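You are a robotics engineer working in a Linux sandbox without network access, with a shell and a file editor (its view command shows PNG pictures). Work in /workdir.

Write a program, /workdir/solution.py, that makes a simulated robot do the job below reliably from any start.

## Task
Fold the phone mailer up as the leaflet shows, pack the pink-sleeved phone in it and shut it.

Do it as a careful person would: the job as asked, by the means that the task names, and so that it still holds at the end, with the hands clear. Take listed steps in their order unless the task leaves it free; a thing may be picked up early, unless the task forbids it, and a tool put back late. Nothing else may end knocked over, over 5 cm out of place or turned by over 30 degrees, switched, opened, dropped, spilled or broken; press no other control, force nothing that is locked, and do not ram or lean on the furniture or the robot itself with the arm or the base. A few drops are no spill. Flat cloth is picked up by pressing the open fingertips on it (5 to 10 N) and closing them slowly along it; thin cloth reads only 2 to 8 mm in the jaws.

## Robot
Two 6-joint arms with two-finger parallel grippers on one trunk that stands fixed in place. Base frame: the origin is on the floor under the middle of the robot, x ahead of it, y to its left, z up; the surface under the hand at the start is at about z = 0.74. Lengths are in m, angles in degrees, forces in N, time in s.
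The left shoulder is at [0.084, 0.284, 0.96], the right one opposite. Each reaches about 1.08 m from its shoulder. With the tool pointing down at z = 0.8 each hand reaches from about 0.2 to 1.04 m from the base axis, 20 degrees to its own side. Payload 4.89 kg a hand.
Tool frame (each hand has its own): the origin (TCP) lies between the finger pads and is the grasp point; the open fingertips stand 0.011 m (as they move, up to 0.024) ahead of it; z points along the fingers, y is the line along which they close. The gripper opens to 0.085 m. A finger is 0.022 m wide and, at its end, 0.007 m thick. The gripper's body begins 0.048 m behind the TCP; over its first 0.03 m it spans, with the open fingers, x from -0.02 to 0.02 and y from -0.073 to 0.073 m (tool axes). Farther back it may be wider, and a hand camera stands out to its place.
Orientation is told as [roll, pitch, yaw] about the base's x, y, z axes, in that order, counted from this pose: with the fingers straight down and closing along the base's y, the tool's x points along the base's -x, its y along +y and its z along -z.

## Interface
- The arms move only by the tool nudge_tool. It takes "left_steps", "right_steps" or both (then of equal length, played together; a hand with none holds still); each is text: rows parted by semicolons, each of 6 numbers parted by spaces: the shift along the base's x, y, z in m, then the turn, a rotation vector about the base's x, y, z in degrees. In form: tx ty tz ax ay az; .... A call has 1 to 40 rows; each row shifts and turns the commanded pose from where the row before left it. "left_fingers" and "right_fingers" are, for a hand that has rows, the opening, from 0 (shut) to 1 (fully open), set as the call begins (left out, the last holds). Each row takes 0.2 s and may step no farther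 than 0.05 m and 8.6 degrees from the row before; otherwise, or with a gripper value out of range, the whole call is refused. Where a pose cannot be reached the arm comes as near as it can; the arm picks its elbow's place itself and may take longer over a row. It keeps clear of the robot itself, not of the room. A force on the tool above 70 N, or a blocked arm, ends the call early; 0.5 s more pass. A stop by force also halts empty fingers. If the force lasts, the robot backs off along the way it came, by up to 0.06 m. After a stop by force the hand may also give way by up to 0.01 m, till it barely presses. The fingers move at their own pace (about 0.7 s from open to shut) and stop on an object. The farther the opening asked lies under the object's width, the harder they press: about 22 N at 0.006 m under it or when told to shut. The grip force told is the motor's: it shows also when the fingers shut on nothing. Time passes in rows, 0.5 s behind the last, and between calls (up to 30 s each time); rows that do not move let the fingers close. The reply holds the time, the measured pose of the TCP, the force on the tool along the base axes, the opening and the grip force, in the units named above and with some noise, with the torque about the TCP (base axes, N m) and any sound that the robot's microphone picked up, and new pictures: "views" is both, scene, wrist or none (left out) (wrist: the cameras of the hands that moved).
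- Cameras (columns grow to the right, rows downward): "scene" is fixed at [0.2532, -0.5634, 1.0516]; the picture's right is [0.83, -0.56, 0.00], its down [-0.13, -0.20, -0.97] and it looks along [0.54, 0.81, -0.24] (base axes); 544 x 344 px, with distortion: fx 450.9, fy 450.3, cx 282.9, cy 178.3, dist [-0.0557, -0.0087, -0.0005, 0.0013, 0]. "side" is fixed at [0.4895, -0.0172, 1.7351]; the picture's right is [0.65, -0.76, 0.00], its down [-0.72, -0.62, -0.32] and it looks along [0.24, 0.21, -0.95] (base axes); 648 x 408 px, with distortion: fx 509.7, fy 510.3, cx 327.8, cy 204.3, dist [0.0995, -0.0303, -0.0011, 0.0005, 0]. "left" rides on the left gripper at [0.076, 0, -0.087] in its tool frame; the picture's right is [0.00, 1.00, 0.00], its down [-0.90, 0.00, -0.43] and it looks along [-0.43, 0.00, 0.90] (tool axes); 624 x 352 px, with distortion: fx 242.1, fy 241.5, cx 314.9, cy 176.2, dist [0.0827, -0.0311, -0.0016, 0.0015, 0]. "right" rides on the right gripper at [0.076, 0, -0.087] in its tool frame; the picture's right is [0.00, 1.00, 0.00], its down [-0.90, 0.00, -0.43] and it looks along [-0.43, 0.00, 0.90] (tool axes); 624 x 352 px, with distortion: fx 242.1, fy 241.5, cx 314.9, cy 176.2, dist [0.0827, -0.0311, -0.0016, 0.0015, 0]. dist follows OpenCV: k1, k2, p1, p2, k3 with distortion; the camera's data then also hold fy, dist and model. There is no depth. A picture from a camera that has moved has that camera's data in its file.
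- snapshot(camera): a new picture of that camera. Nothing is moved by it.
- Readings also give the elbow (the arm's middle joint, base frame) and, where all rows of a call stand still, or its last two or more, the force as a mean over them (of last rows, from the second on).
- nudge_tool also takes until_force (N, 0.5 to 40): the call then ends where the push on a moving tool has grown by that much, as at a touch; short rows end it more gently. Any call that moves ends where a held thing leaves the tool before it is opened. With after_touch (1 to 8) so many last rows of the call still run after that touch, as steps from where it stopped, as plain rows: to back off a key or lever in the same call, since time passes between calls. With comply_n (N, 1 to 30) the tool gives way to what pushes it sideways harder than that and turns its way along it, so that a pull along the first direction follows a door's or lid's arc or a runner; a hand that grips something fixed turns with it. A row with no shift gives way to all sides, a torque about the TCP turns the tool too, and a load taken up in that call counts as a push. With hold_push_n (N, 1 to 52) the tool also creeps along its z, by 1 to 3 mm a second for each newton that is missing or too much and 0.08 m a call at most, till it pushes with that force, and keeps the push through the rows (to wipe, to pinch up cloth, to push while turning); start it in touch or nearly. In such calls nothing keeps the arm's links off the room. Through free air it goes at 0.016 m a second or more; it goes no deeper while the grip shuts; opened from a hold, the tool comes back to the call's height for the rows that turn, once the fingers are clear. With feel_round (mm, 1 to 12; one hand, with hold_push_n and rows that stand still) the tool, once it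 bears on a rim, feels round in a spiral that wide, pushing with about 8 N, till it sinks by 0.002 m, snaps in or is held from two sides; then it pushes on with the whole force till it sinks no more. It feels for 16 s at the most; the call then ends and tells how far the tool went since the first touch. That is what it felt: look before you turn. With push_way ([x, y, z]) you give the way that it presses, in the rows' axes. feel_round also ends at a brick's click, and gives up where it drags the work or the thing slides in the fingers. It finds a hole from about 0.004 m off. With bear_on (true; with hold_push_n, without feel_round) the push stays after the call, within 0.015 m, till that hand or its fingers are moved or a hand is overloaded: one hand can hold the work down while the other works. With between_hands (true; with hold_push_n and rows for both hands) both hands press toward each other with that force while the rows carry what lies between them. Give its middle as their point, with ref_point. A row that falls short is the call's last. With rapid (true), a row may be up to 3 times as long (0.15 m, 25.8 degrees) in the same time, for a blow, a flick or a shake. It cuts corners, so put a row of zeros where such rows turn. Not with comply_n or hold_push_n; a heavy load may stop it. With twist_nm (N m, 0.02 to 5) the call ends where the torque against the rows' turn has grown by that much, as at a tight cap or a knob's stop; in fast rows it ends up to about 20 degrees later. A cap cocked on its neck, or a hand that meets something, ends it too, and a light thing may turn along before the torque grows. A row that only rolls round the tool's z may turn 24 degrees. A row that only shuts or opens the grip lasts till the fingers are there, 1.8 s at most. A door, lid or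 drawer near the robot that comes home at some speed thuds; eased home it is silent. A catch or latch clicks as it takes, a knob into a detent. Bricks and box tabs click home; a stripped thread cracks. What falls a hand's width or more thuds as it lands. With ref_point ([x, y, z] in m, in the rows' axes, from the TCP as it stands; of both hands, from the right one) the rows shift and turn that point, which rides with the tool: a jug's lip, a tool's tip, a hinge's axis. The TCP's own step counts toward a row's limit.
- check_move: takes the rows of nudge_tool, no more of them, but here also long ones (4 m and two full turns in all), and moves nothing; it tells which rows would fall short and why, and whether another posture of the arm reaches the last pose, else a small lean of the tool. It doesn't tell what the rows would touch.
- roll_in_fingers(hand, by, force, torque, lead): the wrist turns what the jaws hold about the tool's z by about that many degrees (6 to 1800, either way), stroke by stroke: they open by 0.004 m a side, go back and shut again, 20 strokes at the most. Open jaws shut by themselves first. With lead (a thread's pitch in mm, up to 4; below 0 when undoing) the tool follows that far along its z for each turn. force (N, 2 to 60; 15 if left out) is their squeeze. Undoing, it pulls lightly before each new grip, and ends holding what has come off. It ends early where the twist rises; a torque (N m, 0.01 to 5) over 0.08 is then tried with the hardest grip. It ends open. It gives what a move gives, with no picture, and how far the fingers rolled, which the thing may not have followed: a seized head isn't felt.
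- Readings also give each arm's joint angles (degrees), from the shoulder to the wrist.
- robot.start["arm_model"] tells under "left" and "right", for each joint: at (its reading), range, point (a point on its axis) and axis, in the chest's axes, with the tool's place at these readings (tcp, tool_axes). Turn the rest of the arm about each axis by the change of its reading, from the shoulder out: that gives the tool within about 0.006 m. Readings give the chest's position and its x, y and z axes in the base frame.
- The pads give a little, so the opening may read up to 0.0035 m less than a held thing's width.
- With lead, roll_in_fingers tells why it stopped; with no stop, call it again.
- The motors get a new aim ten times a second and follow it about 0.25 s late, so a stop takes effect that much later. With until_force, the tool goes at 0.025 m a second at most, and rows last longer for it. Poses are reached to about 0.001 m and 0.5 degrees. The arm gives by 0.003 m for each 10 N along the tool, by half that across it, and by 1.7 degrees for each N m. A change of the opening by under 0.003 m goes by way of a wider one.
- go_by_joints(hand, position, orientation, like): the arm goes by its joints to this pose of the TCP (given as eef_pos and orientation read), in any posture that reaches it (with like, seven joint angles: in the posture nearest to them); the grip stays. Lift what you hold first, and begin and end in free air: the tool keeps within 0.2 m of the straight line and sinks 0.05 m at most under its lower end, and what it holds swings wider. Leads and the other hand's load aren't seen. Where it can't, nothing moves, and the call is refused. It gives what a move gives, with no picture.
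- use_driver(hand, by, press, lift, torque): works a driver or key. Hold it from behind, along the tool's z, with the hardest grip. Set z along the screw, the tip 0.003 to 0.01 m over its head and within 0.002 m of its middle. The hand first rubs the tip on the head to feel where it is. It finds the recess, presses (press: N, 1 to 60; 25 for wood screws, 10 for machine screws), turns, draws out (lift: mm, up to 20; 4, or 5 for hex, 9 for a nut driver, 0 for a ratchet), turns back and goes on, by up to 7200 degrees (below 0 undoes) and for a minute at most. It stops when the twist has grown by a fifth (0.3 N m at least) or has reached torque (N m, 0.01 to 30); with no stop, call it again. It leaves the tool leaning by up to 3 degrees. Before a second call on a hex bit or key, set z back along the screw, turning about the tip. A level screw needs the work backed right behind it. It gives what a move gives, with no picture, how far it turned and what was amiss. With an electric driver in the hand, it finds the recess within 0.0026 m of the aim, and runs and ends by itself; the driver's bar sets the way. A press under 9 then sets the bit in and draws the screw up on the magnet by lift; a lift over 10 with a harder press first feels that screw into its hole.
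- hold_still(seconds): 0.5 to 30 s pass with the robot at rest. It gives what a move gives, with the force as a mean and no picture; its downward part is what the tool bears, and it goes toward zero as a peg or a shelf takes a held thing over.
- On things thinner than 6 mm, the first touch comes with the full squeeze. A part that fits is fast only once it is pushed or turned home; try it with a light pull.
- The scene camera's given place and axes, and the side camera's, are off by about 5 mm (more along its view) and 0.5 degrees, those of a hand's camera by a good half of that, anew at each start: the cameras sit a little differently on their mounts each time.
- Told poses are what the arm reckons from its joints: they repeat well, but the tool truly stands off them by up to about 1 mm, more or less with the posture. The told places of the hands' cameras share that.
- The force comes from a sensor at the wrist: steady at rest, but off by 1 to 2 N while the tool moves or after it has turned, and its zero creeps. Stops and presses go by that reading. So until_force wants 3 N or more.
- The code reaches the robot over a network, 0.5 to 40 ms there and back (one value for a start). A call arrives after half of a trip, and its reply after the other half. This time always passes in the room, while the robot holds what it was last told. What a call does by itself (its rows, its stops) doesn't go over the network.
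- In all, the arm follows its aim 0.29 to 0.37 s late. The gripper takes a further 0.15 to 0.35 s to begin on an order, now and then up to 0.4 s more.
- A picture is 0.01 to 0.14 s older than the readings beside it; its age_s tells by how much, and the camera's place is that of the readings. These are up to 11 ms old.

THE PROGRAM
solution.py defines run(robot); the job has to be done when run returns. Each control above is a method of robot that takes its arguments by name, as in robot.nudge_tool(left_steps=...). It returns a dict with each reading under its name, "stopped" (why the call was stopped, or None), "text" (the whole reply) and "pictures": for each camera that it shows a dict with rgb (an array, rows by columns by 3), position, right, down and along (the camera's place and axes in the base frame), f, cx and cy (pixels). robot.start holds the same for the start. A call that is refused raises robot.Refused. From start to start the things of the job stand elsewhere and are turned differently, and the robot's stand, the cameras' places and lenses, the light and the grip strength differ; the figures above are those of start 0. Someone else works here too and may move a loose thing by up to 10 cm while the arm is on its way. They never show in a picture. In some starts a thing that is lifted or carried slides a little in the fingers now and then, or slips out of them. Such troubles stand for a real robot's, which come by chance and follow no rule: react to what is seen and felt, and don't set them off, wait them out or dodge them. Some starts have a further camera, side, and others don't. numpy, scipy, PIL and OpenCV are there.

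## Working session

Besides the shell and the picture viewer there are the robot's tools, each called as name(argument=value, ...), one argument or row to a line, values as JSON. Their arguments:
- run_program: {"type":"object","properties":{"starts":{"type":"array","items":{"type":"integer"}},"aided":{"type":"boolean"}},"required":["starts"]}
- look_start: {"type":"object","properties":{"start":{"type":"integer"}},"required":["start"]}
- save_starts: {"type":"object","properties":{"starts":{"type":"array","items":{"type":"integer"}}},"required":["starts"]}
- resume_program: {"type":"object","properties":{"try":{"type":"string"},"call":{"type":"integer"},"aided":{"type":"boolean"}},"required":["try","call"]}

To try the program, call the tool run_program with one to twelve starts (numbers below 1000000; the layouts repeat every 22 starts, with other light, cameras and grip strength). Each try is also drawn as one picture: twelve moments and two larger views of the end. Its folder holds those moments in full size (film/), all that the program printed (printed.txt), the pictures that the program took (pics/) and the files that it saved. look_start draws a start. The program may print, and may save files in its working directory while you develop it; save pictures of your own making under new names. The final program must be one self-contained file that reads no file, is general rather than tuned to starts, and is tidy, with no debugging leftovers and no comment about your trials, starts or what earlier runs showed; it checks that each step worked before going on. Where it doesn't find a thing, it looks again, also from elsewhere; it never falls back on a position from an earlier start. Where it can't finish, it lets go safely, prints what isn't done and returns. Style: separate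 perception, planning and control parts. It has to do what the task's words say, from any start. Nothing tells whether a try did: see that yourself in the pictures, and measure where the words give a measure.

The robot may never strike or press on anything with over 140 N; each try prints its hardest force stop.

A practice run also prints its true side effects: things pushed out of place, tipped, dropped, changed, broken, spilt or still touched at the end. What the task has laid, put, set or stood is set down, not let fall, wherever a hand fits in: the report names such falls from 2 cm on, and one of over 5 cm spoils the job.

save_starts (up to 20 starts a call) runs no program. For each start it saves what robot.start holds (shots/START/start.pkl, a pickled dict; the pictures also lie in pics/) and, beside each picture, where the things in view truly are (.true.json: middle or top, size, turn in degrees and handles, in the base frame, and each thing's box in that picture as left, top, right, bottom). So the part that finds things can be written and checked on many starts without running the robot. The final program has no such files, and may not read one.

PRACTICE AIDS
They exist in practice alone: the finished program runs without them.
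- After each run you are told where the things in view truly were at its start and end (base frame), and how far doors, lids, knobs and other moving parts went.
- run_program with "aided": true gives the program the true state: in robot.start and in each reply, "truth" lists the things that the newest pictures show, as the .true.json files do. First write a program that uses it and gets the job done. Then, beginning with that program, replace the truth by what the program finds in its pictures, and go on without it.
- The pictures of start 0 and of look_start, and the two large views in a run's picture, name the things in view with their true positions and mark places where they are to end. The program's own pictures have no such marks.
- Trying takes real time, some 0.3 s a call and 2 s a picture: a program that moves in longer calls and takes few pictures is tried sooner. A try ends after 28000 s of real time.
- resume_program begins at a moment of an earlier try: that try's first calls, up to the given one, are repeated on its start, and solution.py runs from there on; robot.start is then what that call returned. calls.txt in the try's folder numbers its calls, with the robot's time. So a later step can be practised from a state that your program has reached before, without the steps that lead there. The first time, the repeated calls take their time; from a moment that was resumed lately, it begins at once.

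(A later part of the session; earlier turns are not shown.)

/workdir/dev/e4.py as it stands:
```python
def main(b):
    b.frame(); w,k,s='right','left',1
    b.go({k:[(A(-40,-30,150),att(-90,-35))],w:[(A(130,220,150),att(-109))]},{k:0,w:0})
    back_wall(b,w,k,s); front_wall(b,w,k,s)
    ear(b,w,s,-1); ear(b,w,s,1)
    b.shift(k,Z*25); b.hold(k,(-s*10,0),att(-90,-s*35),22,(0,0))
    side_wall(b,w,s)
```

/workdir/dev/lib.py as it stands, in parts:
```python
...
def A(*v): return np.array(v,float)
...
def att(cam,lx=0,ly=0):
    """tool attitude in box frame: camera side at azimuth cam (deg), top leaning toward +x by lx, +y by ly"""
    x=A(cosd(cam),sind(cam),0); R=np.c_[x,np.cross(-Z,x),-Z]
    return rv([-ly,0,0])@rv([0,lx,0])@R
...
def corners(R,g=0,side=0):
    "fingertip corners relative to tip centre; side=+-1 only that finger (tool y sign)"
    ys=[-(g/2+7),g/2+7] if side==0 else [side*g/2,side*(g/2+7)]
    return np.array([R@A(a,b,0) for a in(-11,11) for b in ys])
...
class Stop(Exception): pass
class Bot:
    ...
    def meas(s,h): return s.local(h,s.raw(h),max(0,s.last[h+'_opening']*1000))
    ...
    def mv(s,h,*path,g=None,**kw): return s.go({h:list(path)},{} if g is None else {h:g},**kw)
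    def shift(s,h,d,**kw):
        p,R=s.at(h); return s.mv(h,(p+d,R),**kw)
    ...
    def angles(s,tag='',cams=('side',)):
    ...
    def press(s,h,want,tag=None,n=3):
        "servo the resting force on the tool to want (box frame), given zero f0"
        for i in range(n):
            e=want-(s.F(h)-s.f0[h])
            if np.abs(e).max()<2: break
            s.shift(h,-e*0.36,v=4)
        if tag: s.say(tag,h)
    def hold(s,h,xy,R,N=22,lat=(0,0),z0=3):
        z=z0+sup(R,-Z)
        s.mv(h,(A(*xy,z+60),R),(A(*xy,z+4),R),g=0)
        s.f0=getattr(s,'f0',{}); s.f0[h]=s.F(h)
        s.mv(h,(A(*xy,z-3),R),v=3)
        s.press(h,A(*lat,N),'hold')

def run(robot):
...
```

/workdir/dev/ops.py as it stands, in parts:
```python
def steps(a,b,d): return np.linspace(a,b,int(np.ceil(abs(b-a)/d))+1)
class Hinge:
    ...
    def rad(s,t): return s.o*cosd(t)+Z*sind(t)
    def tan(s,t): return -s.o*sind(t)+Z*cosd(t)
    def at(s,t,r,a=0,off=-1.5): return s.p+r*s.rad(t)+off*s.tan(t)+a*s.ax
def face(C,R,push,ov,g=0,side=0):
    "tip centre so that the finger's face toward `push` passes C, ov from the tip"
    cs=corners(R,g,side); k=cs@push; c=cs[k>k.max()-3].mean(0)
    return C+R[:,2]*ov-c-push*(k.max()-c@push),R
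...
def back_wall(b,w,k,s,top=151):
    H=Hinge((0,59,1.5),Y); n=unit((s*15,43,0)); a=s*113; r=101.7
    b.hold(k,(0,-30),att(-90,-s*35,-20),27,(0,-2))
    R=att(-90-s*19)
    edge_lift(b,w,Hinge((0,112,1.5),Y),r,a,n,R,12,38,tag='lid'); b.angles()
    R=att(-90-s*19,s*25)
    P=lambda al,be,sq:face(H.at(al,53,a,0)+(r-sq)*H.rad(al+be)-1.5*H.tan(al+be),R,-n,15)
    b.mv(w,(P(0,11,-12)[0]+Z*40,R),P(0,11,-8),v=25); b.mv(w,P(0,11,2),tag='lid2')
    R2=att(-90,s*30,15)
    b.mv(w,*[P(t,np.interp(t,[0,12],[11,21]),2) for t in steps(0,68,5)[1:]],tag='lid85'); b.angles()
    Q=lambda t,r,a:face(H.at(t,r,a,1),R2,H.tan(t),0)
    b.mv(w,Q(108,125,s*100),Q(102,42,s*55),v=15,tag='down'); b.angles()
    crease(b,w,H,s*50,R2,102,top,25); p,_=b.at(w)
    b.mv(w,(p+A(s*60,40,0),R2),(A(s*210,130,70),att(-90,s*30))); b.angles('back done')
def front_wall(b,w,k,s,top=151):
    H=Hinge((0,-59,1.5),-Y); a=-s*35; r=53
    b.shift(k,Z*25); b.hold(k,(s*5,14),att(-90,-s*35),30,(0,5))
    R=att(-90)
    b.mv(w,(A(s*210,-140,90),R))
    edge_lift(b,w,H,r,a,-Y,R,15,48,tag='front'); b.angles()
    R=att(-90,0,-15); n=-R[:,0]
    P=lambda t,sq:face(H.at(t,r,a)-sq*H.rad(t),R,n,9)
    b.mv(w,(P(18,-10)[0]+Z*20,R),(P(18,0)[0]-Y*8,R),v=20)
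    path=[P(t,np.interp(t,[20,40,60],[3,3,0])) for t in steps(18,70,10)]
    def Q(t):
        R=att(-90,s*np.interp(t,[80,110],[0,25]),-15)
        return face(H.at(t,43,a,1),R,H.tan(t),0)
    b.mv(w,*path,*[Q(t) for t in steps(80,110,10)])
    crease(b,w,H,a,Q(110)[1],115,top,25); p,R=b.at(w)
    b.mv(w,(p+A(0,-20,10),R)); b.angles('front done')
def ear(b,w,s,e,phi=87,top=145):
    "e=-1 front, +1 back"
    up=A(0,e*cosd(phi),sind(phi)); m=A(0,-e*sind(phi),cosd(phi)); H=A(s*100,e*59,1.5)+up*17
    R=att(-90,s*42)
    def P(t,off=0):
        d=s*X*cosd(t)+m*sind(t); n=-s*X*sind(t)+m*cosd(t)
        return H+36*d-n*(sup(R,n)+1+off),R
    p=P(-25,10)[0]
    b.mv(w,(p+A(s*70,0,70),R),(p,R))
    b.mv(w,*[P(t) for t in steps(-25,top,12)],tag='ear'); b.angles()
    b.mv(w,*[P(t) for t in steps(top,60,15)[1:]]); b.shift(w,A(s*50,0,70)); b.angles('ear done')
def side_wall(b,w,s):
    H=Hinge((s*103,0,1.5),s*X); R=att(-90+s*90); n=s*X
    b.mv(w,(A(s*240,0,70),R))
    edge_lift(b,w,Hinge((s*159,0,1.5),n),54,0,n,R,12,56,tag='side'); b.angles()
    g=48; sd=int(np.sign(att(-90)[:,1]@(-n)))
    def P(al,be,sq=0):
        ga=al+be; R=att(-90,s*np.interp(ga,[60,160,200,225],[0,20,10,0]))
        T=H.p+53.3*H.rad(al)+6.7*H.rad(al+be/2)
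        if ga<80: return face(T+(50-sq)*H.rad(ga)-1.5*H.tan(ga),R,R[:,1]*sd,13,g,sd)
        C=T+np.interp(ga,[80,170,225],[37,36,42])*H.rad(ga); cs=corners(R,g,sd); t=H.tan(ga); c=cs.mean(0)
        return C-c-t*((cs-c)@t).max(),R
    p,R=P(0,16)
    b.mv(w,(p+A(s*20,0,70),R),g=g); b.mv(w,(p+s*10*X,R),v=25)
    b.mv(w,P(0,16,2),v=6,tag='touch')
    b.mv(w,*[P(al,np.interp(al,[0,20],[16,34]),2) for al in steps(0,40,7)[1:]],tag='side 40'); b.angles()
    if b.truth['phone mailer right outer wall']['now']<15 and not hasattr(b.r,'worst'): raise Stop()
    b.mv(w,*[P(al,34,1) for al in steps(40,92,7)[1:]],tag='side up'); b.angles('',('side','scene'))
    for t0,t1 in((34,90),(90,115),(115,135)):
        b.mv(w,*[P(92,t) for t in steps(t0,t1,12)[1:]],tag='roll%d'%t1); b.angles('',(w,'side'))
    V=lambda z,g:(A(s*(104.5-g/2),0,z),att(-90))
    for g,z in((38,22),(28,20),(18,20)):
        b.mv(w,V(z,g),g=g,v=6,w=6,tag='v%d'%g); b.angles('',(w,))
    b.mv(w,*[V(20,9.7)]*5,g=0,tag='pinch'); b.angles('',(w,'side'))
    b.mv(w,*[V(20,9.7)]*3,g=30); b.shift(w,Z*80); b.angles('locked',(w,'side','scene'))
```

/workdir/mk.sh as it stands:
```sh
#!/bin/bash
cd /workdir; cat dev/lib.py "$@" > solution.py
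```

run_program(
  starts=[1],
  aided=true,
)

```text
start 1: the program ran to its end; ended at 168 s after 106 calls; force stops 0; side effects: post mailer is still touched; picture: runs/025_start1/film.png
truly, at the start (base frame, m): phone mailer middle [0.759, 0.046, 0.741], turned -129.0 degrees; pink-sleeved phone middle [0.74, 0.314, 0.75], turned 128.0 degrees; phone mailer inside top [0.762, 0.044, 0.743], turned -129.0 degrees; phone mailer left front ear middle [0.773, 0.197, 0.741], turned to -0.0 degrees (shut 90.0, open 0.0); phone mailer right inner wall middle [0.64, -0.101, 0.741], turned to 0.0 degrees (shut 90.0, open 0.0); phone mailer front wall middle [0.693, 0.1, 0.741], turned to 0.0 degrees (shut 90.0, open 0.0); phone mailer right wall top middle [0.659, -0.078, 0.741], turned to 0.0 degrees (shut 90.0, open 0.0); phone mailer right outer wall middle [0.677, -0.055, 0.741], turned to -0.0 degrees (shut 90.0, open 0.0); phone mailer right front ear middle [0.615, 0.002, 0.741], turned to -0.0 degrees (shut 90.0, open 0.0); phone mailer left wall top middle [0.86, 0.17, 0.741], turned to 0.0 degrees (shut 90.0, open 0.0); phone mailer left outer wall middle [0.841, 0.147, 0.741], turned to -0.0 degrees (shut 90.0, open 0.0); phone mailer left inner wall middle [0.879, 0.193, 0.741], turned to 0.0 degrees (shut 90.0, open 0.0); phone mailer right back ear middle [0.745, -0.105, 0.741], turned to 0.0 degrees (shut 90.0, open 0.0); phone mailer right lid wing middle [0.822, -0.148, 0.741], turned to 0.0 degrees (shut 90.0, open 0.0); phone mailer left back ear middle [0.904, 0.091, 0.741], turned to 0.0 degrees (shut 90.0, open 0.0)
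truly, at the end (base frame, m): phone mailer middle [0.758, 0.048, 0.741], turned -129.0 degrees; pink-sleeved phone middle [0.74, 0.314, 0.75], turned 128.0 degrees; phone mailer inside top [0.761, 0.046, 0.743], turned -129.0 degrees; phone mailer right inner wall middle [0.684, -0.041, 0.803], turned to 72.0 degrees (shut 90.0, open 0.0); phone mailer back wall middle [0.806, 0.008, 0.768], turned to 81.6 degrees (shut 90.0, open 0.0); phone mailer front wall middle [0.709, 0.088, 0.767], turned to 81.2 degrees (shut 90.0, open 0.0); phone mailer right wall top middle [0.67, -0.058, 0.786], turned to 26.7 degrees (shut 90.0, open 0.0); phone mailer right lid wing middle [0.763, -0.101, 0.843], turned to -1.1 degrees (shut 90.0, open 0.0); phone mailer right back ear middle [0.72, -0.056, 0.77], turned to 80.3 degrees (shut 90.0, open 0.0); phone mailer right outer wall middle [0.681, -0.044, 0.762], turned to 51.4 degrees (shut 90.0, open 0.0); phone mailer left outer wall middle [0.84, 0.149, 0.742], turned to 0.3 degrees (shut 90.0, open 0.0); phone mailer left back ear middle [0.894, 0.095, 0.765], turned to -29.4 degrees (shut 90.0, open 0.0); phone mailer left front ear middle [0.773, 0.191, 0.764], turned to -38.3 degrees (shut 90.0, open 0.0); phone mailer lid middle [0.833, -0.014, 0.842], turned to -24.7 degrees (shut 90.0, open 0.0); phone mailer right front ear middle [0.62, 0.006, 0.764], turned to -40.4 degrees (shut 90.0, open 0.0); phone mailer left wall top middle [0.859, 0.172, 0.742], turned to -0.0 degrees (shut 90.0, open 0.0)
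truly, parts that move: phone mailer left front ear turns from 90 (shut) to 0 (open) degrees: -0 at the start, -71.2 to -0 on the way, -38.3 at the end; phone mailer right inner wall turns from 90 (shut) to 0 (open) degrees: 0 at the start, 0 to 127.5 on the way, 72 at the end; phone mailer front wall turns from 90 (shut) to 0 (open) degrees: 0 at the start, 0 to 158.6 on the way, 81.2 at the end; phone mailer right wall top turns from 90 (shut) to 0 (open) degrees: 0 at the start, 0 to 55.8 on the way, 26.7 at the end; phone mailer right outer wall turns from 90 (shut) to 0 (open) degrees: -0 at the start, -0 to 90.5 on the way, 51.4 at the end; phone mailer right front ear turns from 90 (shut) to 0 (open) degrees: -0 at the start, -70.7 to -0 on the way, -40.4 at the end; phone mailer left wall top turns from 90 (shut) to 0 (open) degrees: 0 at the start, 0 to 0 on the way, -0 at the end; phone mailer left outer wall turns from 90 (shut) to 0 (open) degrees: -0 at the start, -0 to 0.3 on the way, 0.3 at the end
[hold] t=8 L -0.7 -30.1 7.6 F -0.4 -0.5 29.5
[lid sq 6.1] t=13 R 116.7 223.5 0.6 F 3.5 8.7 -0.6
[lid up] t=15 R 115.9 205.3 62.9 F 5.9 10.2 2.9
  <> box 0.0 -0.0 1.0 -129.0 0 BW=6 L=28 RLW=3
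  <> BW=-0 L=6 RLW=1
[lid2] t=18 R 110.7 224.2 4.5 F -0.3 6.1 -0.1
[lid85] t=22 R 110.4 93.6 135.2 F 0.3 1.7 -1.0
  <> BW=50 L=46 RLW=8
[down] t=25 R 49.4 62.5 43.0 F 1.1 2.7 1.9
  <> BW=101 L=22 RLW=1
[crease 171 151] t=29 R 50.7 30.7 23.1 F 3.5 19.3 16.8
  <> box 0.0 -2.0 1.0 -130.0 0 BW=149 LBE=-34 L=-41 RBE=-34
  <back done> BW=88 LBE=-30 L=-24 RBE=-28
[hold] t=65 L 5.0 13.7 4.5 F -0.9 10.2 30.2
[front sq 3.1] t=72 R 34.6 -124.5 0.3 F 0.3 -14.6 0.2
[front up] t=73 R 34.5 -107.9 39.2 F 2.1 -11.9 4.1
  <> FW=46
  <> FW=18
[crease 165 153] t=82 R 34.1 -28.6 22.0 F 3.1 -19.5 11.3
  <> FW=153 LFE=-49 RFE=-49
  <front done> FW=95 LFE=-40 RFE=-40
[ear] t=117 R 77.0 -27.7 20.8 F 0.5 -0.1 -0.7
  <> box -1.0 -1.0 1.0 -130.0 0 FW=82
  <ear done>
[ear] t=126 R 76.9 30.7 20.6 F 1.5 -1.8 -0.4
  <> BW=83 L=-25 RBE=147 RLW=-1
  <ear done> BW=80 RBE=75
[hold] t=136 L -10.6 -0.2 4.4 F 0.4 3.3 24.1
[side sq 3.6] t=141 R 223.4 1.5 -0.2 F 12.6 -0.1 5.4
[side up] t=143 R 199.0 1.3 42.8 F 4.1 0.4 2.0
  <> box -3.0 -3.0 1.0 -130.0 0 RIW=44 RWT=15
  <> RIW=32 ROW=10 RWT=9
[touch] t=150 R 240.6 1.1 0.1 F 4.5 0.8 0.7 o 48.3
[side 40] t=151 R 191.3 0.9 71.8 F 1.3 -0.6 -0.4 o 47.6
  <> RIW=39 ROW=34 RWT=13
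[side up] t=154 R 104.5 1.2 84.3 F 1.1 -0.6 0.0 o 47.6
  <> BW=79 RBE=89 RFE=-51 RIW=34 ROW=88 RWT=11
[roll90] t=156 R 84.9 1.4 51.9 F 0.8 -0.2 1.9 o 47.6
  <> RBE=90 RFE=-57 RIW=77 ROW=90 RWT=18
[roll115] t=157 R 84.7 1.1 38.0 F -0.1 -1.3 1.6 o 47.9
  <> RIW=102 ROW=89 RWT=16
[roll135] t=158 R 89.9 1.5 29.2 F -2.0 0.7 2.2 o 47.9
  <> RBE=89 RFE=-53 RIW=119
[v38] t=159 R 83.8 0.9 21.6 F -1.0 -1.7 0.8 o 38.1
  <> RFE=-56 RIW=125 RWT=13
[v28] t=161 R 89.0 1.0 18.3 F -1.8 -1.7 -0.6 o 29.7
  <> box -1.0 -2.0 1.0 -129.0 0 LFE=-38 RFE=-59 RIW=128 RWT=22
[v18] t=162 R 93.6 1.3 19.0 F -1.1 -0.9 -0.6 o 20.3
  <> BW=80 RIW=125 RWT=36
[pinch] t=165 R 99.3 1.1 18.7 F 2.9 -1.9 -0.6 o 9.1
  <> RIW=123 ROW=90 RWT=56
  <locked> BW=82 RBE=80 RFE=-40 RIW=72 ROW=51 RWT=27
```

```bash
cd /workdir; python3 - <<'EOF'
s=open('dev/ops.py').read()
s=s.replace("att(-90,-s*35,-20),27,(0,-2))","att(-90,-s*35,-20),30,(-2*s,-8))")
s=s.replace("b.shift(k,Z*25); b.hold(k,(s*5,14),att(-90,-s*35),30,(0,5))","b.unhold(k); b.hold(k,(s*5,14),att(-90,-s*35),30,(0,8))")
s=s.replace("def front_wall(b,w,k,s,top=151)","def front_wall(b,w,k,s,top=149)")
s=s.replace("R=att(-90,s*42)","R=att(-90,s*48)").replace("H+36*d","H+np.interp(t,[0,90],[42,35])*d").replace("P(-25,10)","P(-48,8)").replace("steps(-25,top,12)","steps(-48,top,12)").replace("phi=87,top=145","phi=88,top=140")
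s=s.replace("(p+A(s*70,0,70),R),(p,R))","(p+A(s*70,e*30,60),R),(p+A(0,e*15,0),R),(p,R))")
i=s.index("    g=48; sd=")
s=s[:i]+'''    side_roll(b,w,s)
def side_roll(b,w,s):
    H=Hinge((s*103,0,1.5),s*X); n=s*X
    g=26; R=att(-90); sd=int(np.sign(R[:,1]@(-n)))
    def P(al,b1,b2,d=37,sq=0,lead=0):
        ga=al+b1+b2
        T=H.p+53.3*H.rad(al)+6.7*H.rad(al+b1)
        if ga<80: return face(T+(50-sq)*H.rad(ga)-1.5*H.tan(ga),R,-n,13,g,sd)
        C=T+d*H.rad(ga); cs=corners(R,g,sd); t=H.tan(ga); c=cs.mean(0)
        return C-c-t*(((cs-c)@t).max()+1.5-lead),R
    p,R=P(0,0,17)
    b.mv(w,(p+A(s*20,0,70),R),g=g); b.mv(w,(p+s*10*X,R),v=25)
    b.mv(w,P(0,0,17,sq=2),v=6,tag='touch')
    b.mv(w,*[P(al,*np.interp(al,[0,20],[0,1])*A(11,17)+A(0,17),sq=2) for al in steps(0,40,7)[1:]],tag='side 40'); b.angles()
    if b.truth['phone mailer right outer wall']['now']<15 and not hasattr(b.r,'worst'): raise Stop()
    b.mv(w,*[P(al,11,30,np.interp(al,[60,90],[37,14]),lead=np.interp(al,[60,90],[1,3])) for al in steps(40,90,7)[1:]],tag='side up'); b.angles('',(w,'side'))
    for t0,t1 in((11,40),(40,65),(65,90)):
        b.mv(w,*[P(90,t,30,13,lead=3.5) for t in steps(t0,t1,12)[1:]],tag='roll%d'%t1); b.angles('',(w,))
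    V=lambda z,g:(A(s*(104.5-g/2),0,z),att(-90))
    for g,z in((26,36),(26,16),(18,14)):
        b.mv(w,V(z,g),g=g,v=6,w=6,tag='v%d'%g); b.angles('',(w,))
    b.mv(w,*[V(14,9.7)]*5,g=0,tag='pinch'); b.angles('',(w,'side'))
    b.mv(w,*[V(14,9.7)]*3,g=30); b.shift(w,Z*80); b.angles('locked',(w,'side','scene'))
'''
open('dev/ops.py','w').write(s)
s=open('dev/lib.py').read()
s=s.replace('''        s.mv(h,(A(*xy,z-3),R),v=3)
        s.press(h,A(*lat,N),'hold')
''','''        s.mv(h,(A(*xy,z-5),R),v=3)
        s.press(h,A(*lat,N),'hold')
    def unhold(s,h):
        p,R=s.meas(h); s.mv(h,(p,s.at(h)[1]),(p+Z*25,s.at(h)[1]),v=8)
''')
open('dev/lib.py','w').write(s)
EOF
sed -i 's/b.shift(k,Z\*25); b.hold(k,(-s\*10,0),att(-90,-s\*35),22,(0,0))/b.unhold(k); b.hold(k,(-s*10,0),att(-90,-s*35),30,(-6*s,0))/' dev/e4.py
./mk.sh dev/ops.py dev/e4.py; python3 dev/fake.py 1
```

```text
1 calls 75 t 155 {'hands': np.float64(9.803), 'arms': np.float64(30.465), 'd': np.float64(0.748)}
```

run_program(
  starts=[1],
  aided=true,
)

```text
start 1: the program ran to its end; ended at 172 s after 104 calls; force stops 0; side effects: post mailer is still touched; picture: runs/026_start1/film.png
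truly, at the start (base frame, m): phone mailer middle [0.759, 0.046, 0.741], turned -129.0 degrees; pink-sleeved phone middle [0.74, 0.314, 0.75], turned 128.0 degrees; phone mailer inside top [0.762, 0.044, 0.743], turned -129.0 degrees; phone mailer left front ear middle [0.773, 0.197, 0.741], turned to -0.0 degrees (shut 90.0, open 0.0); phone mailer right inner wall middle [0.64, -0.101, 0.741], turned to 0.0 degrees (shut 90.0, open 0.0); phone mailer front wall middle [0.693, 0.1, 0.741], turned to 0.0 degrees (shut 90.0, open 0.0); phone mailer right wall top middle [0.659, -0.078, 0.741], turned to 0.0 degrees (shut 90.0, open 0.0); phone mailer right outer wall middle [0.677, -0.055, 0.741], turned to -0.0 degrees (shut 90.0, open 0.0); phone mailer right front ear middle [0.615, 0.002, 0.741], turned to -0.0 degrees (shut 90.0, open 0.0); phone mailer left wall top middle [0.86, 0.17, 0.741], turned to 0.0 degrees (shut 90.0, open 0.0); phone mailer left outer wall middle [0.841, 0.147, 0.741], turned to -0.0 degrees (shut 90.0, open 0.0); phone mailer left inner wall middle [0.879, 0.193, 0.741], turned to 0.0 degrees (shut 90.0, open 0.0); phone mailer right back ear middle [0.745, -0.105, 0.741], turned to 0.0 degrees (shut 90.0, open 0.0); phone mailer right lid wing middle [0.822, -0.148, 0.741], turned to 0.0 degrees (shut 90.0, open 0.0); phone mailer left back ear middle [0.904, 0.091, 0.741], turned to 0.0 degrees (shut 90.0, open 0.0)
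truly, at the end (base frame, m): phone mailer middle [0.749, 0.033, 0.741], turned -129.0 degrees; pink-sleeved phone middle [0.74, 0.314, 0.75], turned 128.0 degrees; phone mailer inside top [0.752, 0.031, 0.743], turned -129.0 degrees; phone mailer right inner wall middle [0.675, -0.058, 0.805], turned to 48.8 degrees (shut 90.0, open 0.0); phone mailer front wall middle [0.703, 0.071, 0.768], turned to 89.3 degrees (shut 90.0, open 0.0); phone mailer back wall middle [0.796, -0.005, 0.768], turned to 87.6 degrees (shut 90.0, open 0.0); phone mailer right wall top middle [0.662, -0.074, 0.785], turned to 42.6 degrees (shut 90.0, open 0.0); phone mailer right lid wing middle [0.747, -0.108, 0.847], turned to 1.3 degrees (shut 90.0, open 0.0); phone mailer left outer wall middle [0.831, 0.134, 0.742], turned to 0.2 degrees (shut 90.0, open 0.0); phone mailer right back ear middle [0.711, -0.068, 0.768], turned to 84.4 degrees (shut 90.0, open 0.0); phone mailer right front ear middle [0.659, -0.024, 0.767], turned to 85.9 degrees (shut 90.0, open 0.0); phone mailer right outer wall middle [0.673, -0.061, 0.761], turned to 48.5 degrees (shut 90.0, open 0.0); phone mailer left front ear middle [0.768, 0.174, 0.767], turned to -35.2 degrees (shut 90.0, open 0.0); phone mailer left back ear middle [0.883, 0.082, 0.766], turned to -30.2 degrees (shut 90.0, open 0.0); phone mailer lid middle [0.817, -0.022, 0.846], turned to -24.6 degrees (shut 90.0, open 0.0); phone mailer left wall top middle [0.85, 0.157, 0.742], turned to -0.0 degrees (shut 90.0, open 0.0)
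truly, parts that move: phone mailer left front ear turns from 90 (shut) to 0 (open) degrees: -0 at the start, -63.1 to -0 on the way, -35.2 at the end; phone mailer right inner wall turns from 90 (shut) to 0 (open) degrees: 0 at the start, 0 to 91.4 on the way, 48.8 at the end; phone mailer front wall turns from 90 (shut) to 0 (open) degrees: 0 at the start, 0 to 156 on the way, 89.3 at the end; phone mailer right wall top turns from 90 (shut) to 0 (open) degrees: 0 at the start, -0.2 to 77.2 on the way, 42.6 at the end; phone mailer right outer wall turns from 90 (shut) to 0 (open) degrees: -0 at the start, -0 to 91.5 on the way, 48.5 at the end; phone mailer right front ear turns from 90 (shut) to 0 (open) degrees: -0 at the start, -63.1 to 136.9 on the way, 85.9 at the end; phone mailer left wall top turns from 90 (shut) to 0 (open) degrees: 0 at the start, 0 to 0 on the way, -0 at the end; phone mailer left outer wall turns from 90 (shut) to 0 (open) degrees: -0 at the start, -0 to 0.3 on the way, 0.2 at the end
[hold] t=8 L -0.6 -28.8 7.5 F -3.2 -5.7 34.9
[lid sq 5.6] t=13 R 116.6 224.4 0.3 F 1.8 11.7 -0.8
[lid up] t=15 R 116.1 205.4 62.5 F 5.6 10.4 3.2
  <> box -0.0 1.0 1.0 -129.0 0 BW=4 L=31 RLW=3
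  <> BW=-0 L=7 RLW=1
[lid2] t=18 R 110.7 224.6 4.9 F -0.2 7.1 0.4
[lid85] t=22 R 110.5 94.0 135.4 F 0.1 1.5 -0.9
  <> BW=53 L=42 RLW=8
[down] t=25 R 49.5 62.3 43.5 F 0.8 2.7 2.0
  <> box -0.0 2.0 1.0 -129.0 0 BW=103 L=20 RLW=1
[crease 172 151] t=29 R 50.4 31.1 23.0 F 2.3 21.3 15.7
  <> box -0.0 1.0 1.0 -129.0 0 BW=150 LBE=-38 L=-43 RBE=-38
  <back done> box -0.0 1.0 1.0 -130.0 0 BW=88 LBE=-30 L=-25 RBE=-28
[hold] t=66 L 4.8 13.9 4.5 F -0.4 10.2 32.3
[front sq 5.5] t=73 R 34.9 -122.8 1.1 F 2.4 -16.5 2.9
[front up] t=74 R 34.7 -106.9 38.2 F 2.9 -13.5 4.9
  <> FW=45
  <> FW=18
[crease 161 150] t=83 R 34.2 -29.5 24.4 F 1.1 -18.7 9.7
  <> FW=149 LFE=-35 RFE=-35
  <front done> FW=93
[ear] t=118 R 80.8 -25.8 20.4 F 1.7 0.5 -1.0
  <> FW=90 RFE=137
  <ear done> FW=87 RFE=69
[ear] t=128 R 81.2 28.7 20.1 F 1.5 -1.0 -0.5
  <> box 0.0 -0.0 1.0 -130.0 0 BW=86 RBE=140
  <ear done> BW=82 RBE=71
[hold] t=139 L -10.0 -0.3 4.4 F -7.5 3.7 30.5
[side sq 2.7] t=146 R 225.0 1.9 0.8 F 13.5 0.0 4.5
[side up] t=147 R 200.8 2.3 45.5 F 6.5 0.5 6.0
  <> RIW=46 RWT=13
  <> RIW=18 RWT=-0
[touch] t=154 R 231.0 0.7 0.6 F 5.2 -1.5 1.0 o 26.9
[side 40] t=156 R 173.0 0.9 77.3 F 1.3 -0.1 0.1 o 25.5
  <> BW=80 FW=81 RBE=73 RFE=74 RIW=42 ROW=39 RWT=13
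[side up] t=158 R 110.1 0.7 73.2 F 0.5 -0.8 1.9 o 25.9
  <> RBE=84 RFE=85 RIW=70 ROW=70 RWT=16
[roll40] t=159 R 103.0 0.9 63.6 F 0.4 0.3 1.7 o 25.9
  <> RIW=85 ROW=74
[roll65] t=160 R 101.2 0.9 60.0 F 2.5 -2.6 11.0 o 26.2
  <> RBE=86 RFE=86 RIW=91 ROW=75
[roll90] t=162 R 102.7 0.8 59.2 F 5.8 -2.6 22.7 o 27.3
  <> ROW=72 RWT=18
   !! ['stopped in row 3 (right hand): the held thing left the tool; the commanded pose is now the measured one']
[v26] t=163 R 98.4 1.6 57.7 F 0.7 -1.4 2.4 o 26.2
  <> box -0.0 1.0 1.0 -130.0 0 RBE=84 RFE=85 RIW=59 ROW=69 RWT=53
[v26] t=165 R 84.2 2.1 47.9 F 1.8 -3.7 60.2 o 33.6
  <> BW=90 FW=89 RBE=126 RFE=117 RIW=53 ROW=92 RWT=58
[v18] t=167 R 86.2 2.1 47.0 F -5.3 -3.4 59.5 o 32.5
  <> RBE=123 RIW=58 RWT=56
   !! ['stopped in row 5 (right hand): the held thing left the tool; the commanded pose is now the measured one']
[pinch] t=169 R 95.9 1.6 25.5 F -1.1 -0.8 0.1 o 35.3
  <> box 8.0 -0.0 1.0 -129.0 0 RBE=89 RFE=89 RIW=79 ROW=88 RWT=77
  <locked> box 17.0 0.0 1.0 -129.0 0 BW=88 RBE=84 RFE=86 RIW=49 ROW=48 RWT=43
```

```bash
cd /workdir; ls; ls runs | tail -5; wc -l dev/*.py
```

```text
dev
mk.sh
pics
runs
shots
solution.py
start0
tmp
022_start1
023_start1
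024_start1
025_start1
026_start1
   27 dev/e1.py
   18 dev/e2.py
   18 dev/e3.py
    7 dev/e4.py
   22 dev/e5.py
    3 dev/e6.py
    9 dev/e7.py
  102 dev/fake.py
  126 dev/lib.py
  107 dev/ops.py
   22 dev/rect.py
  461 total
```

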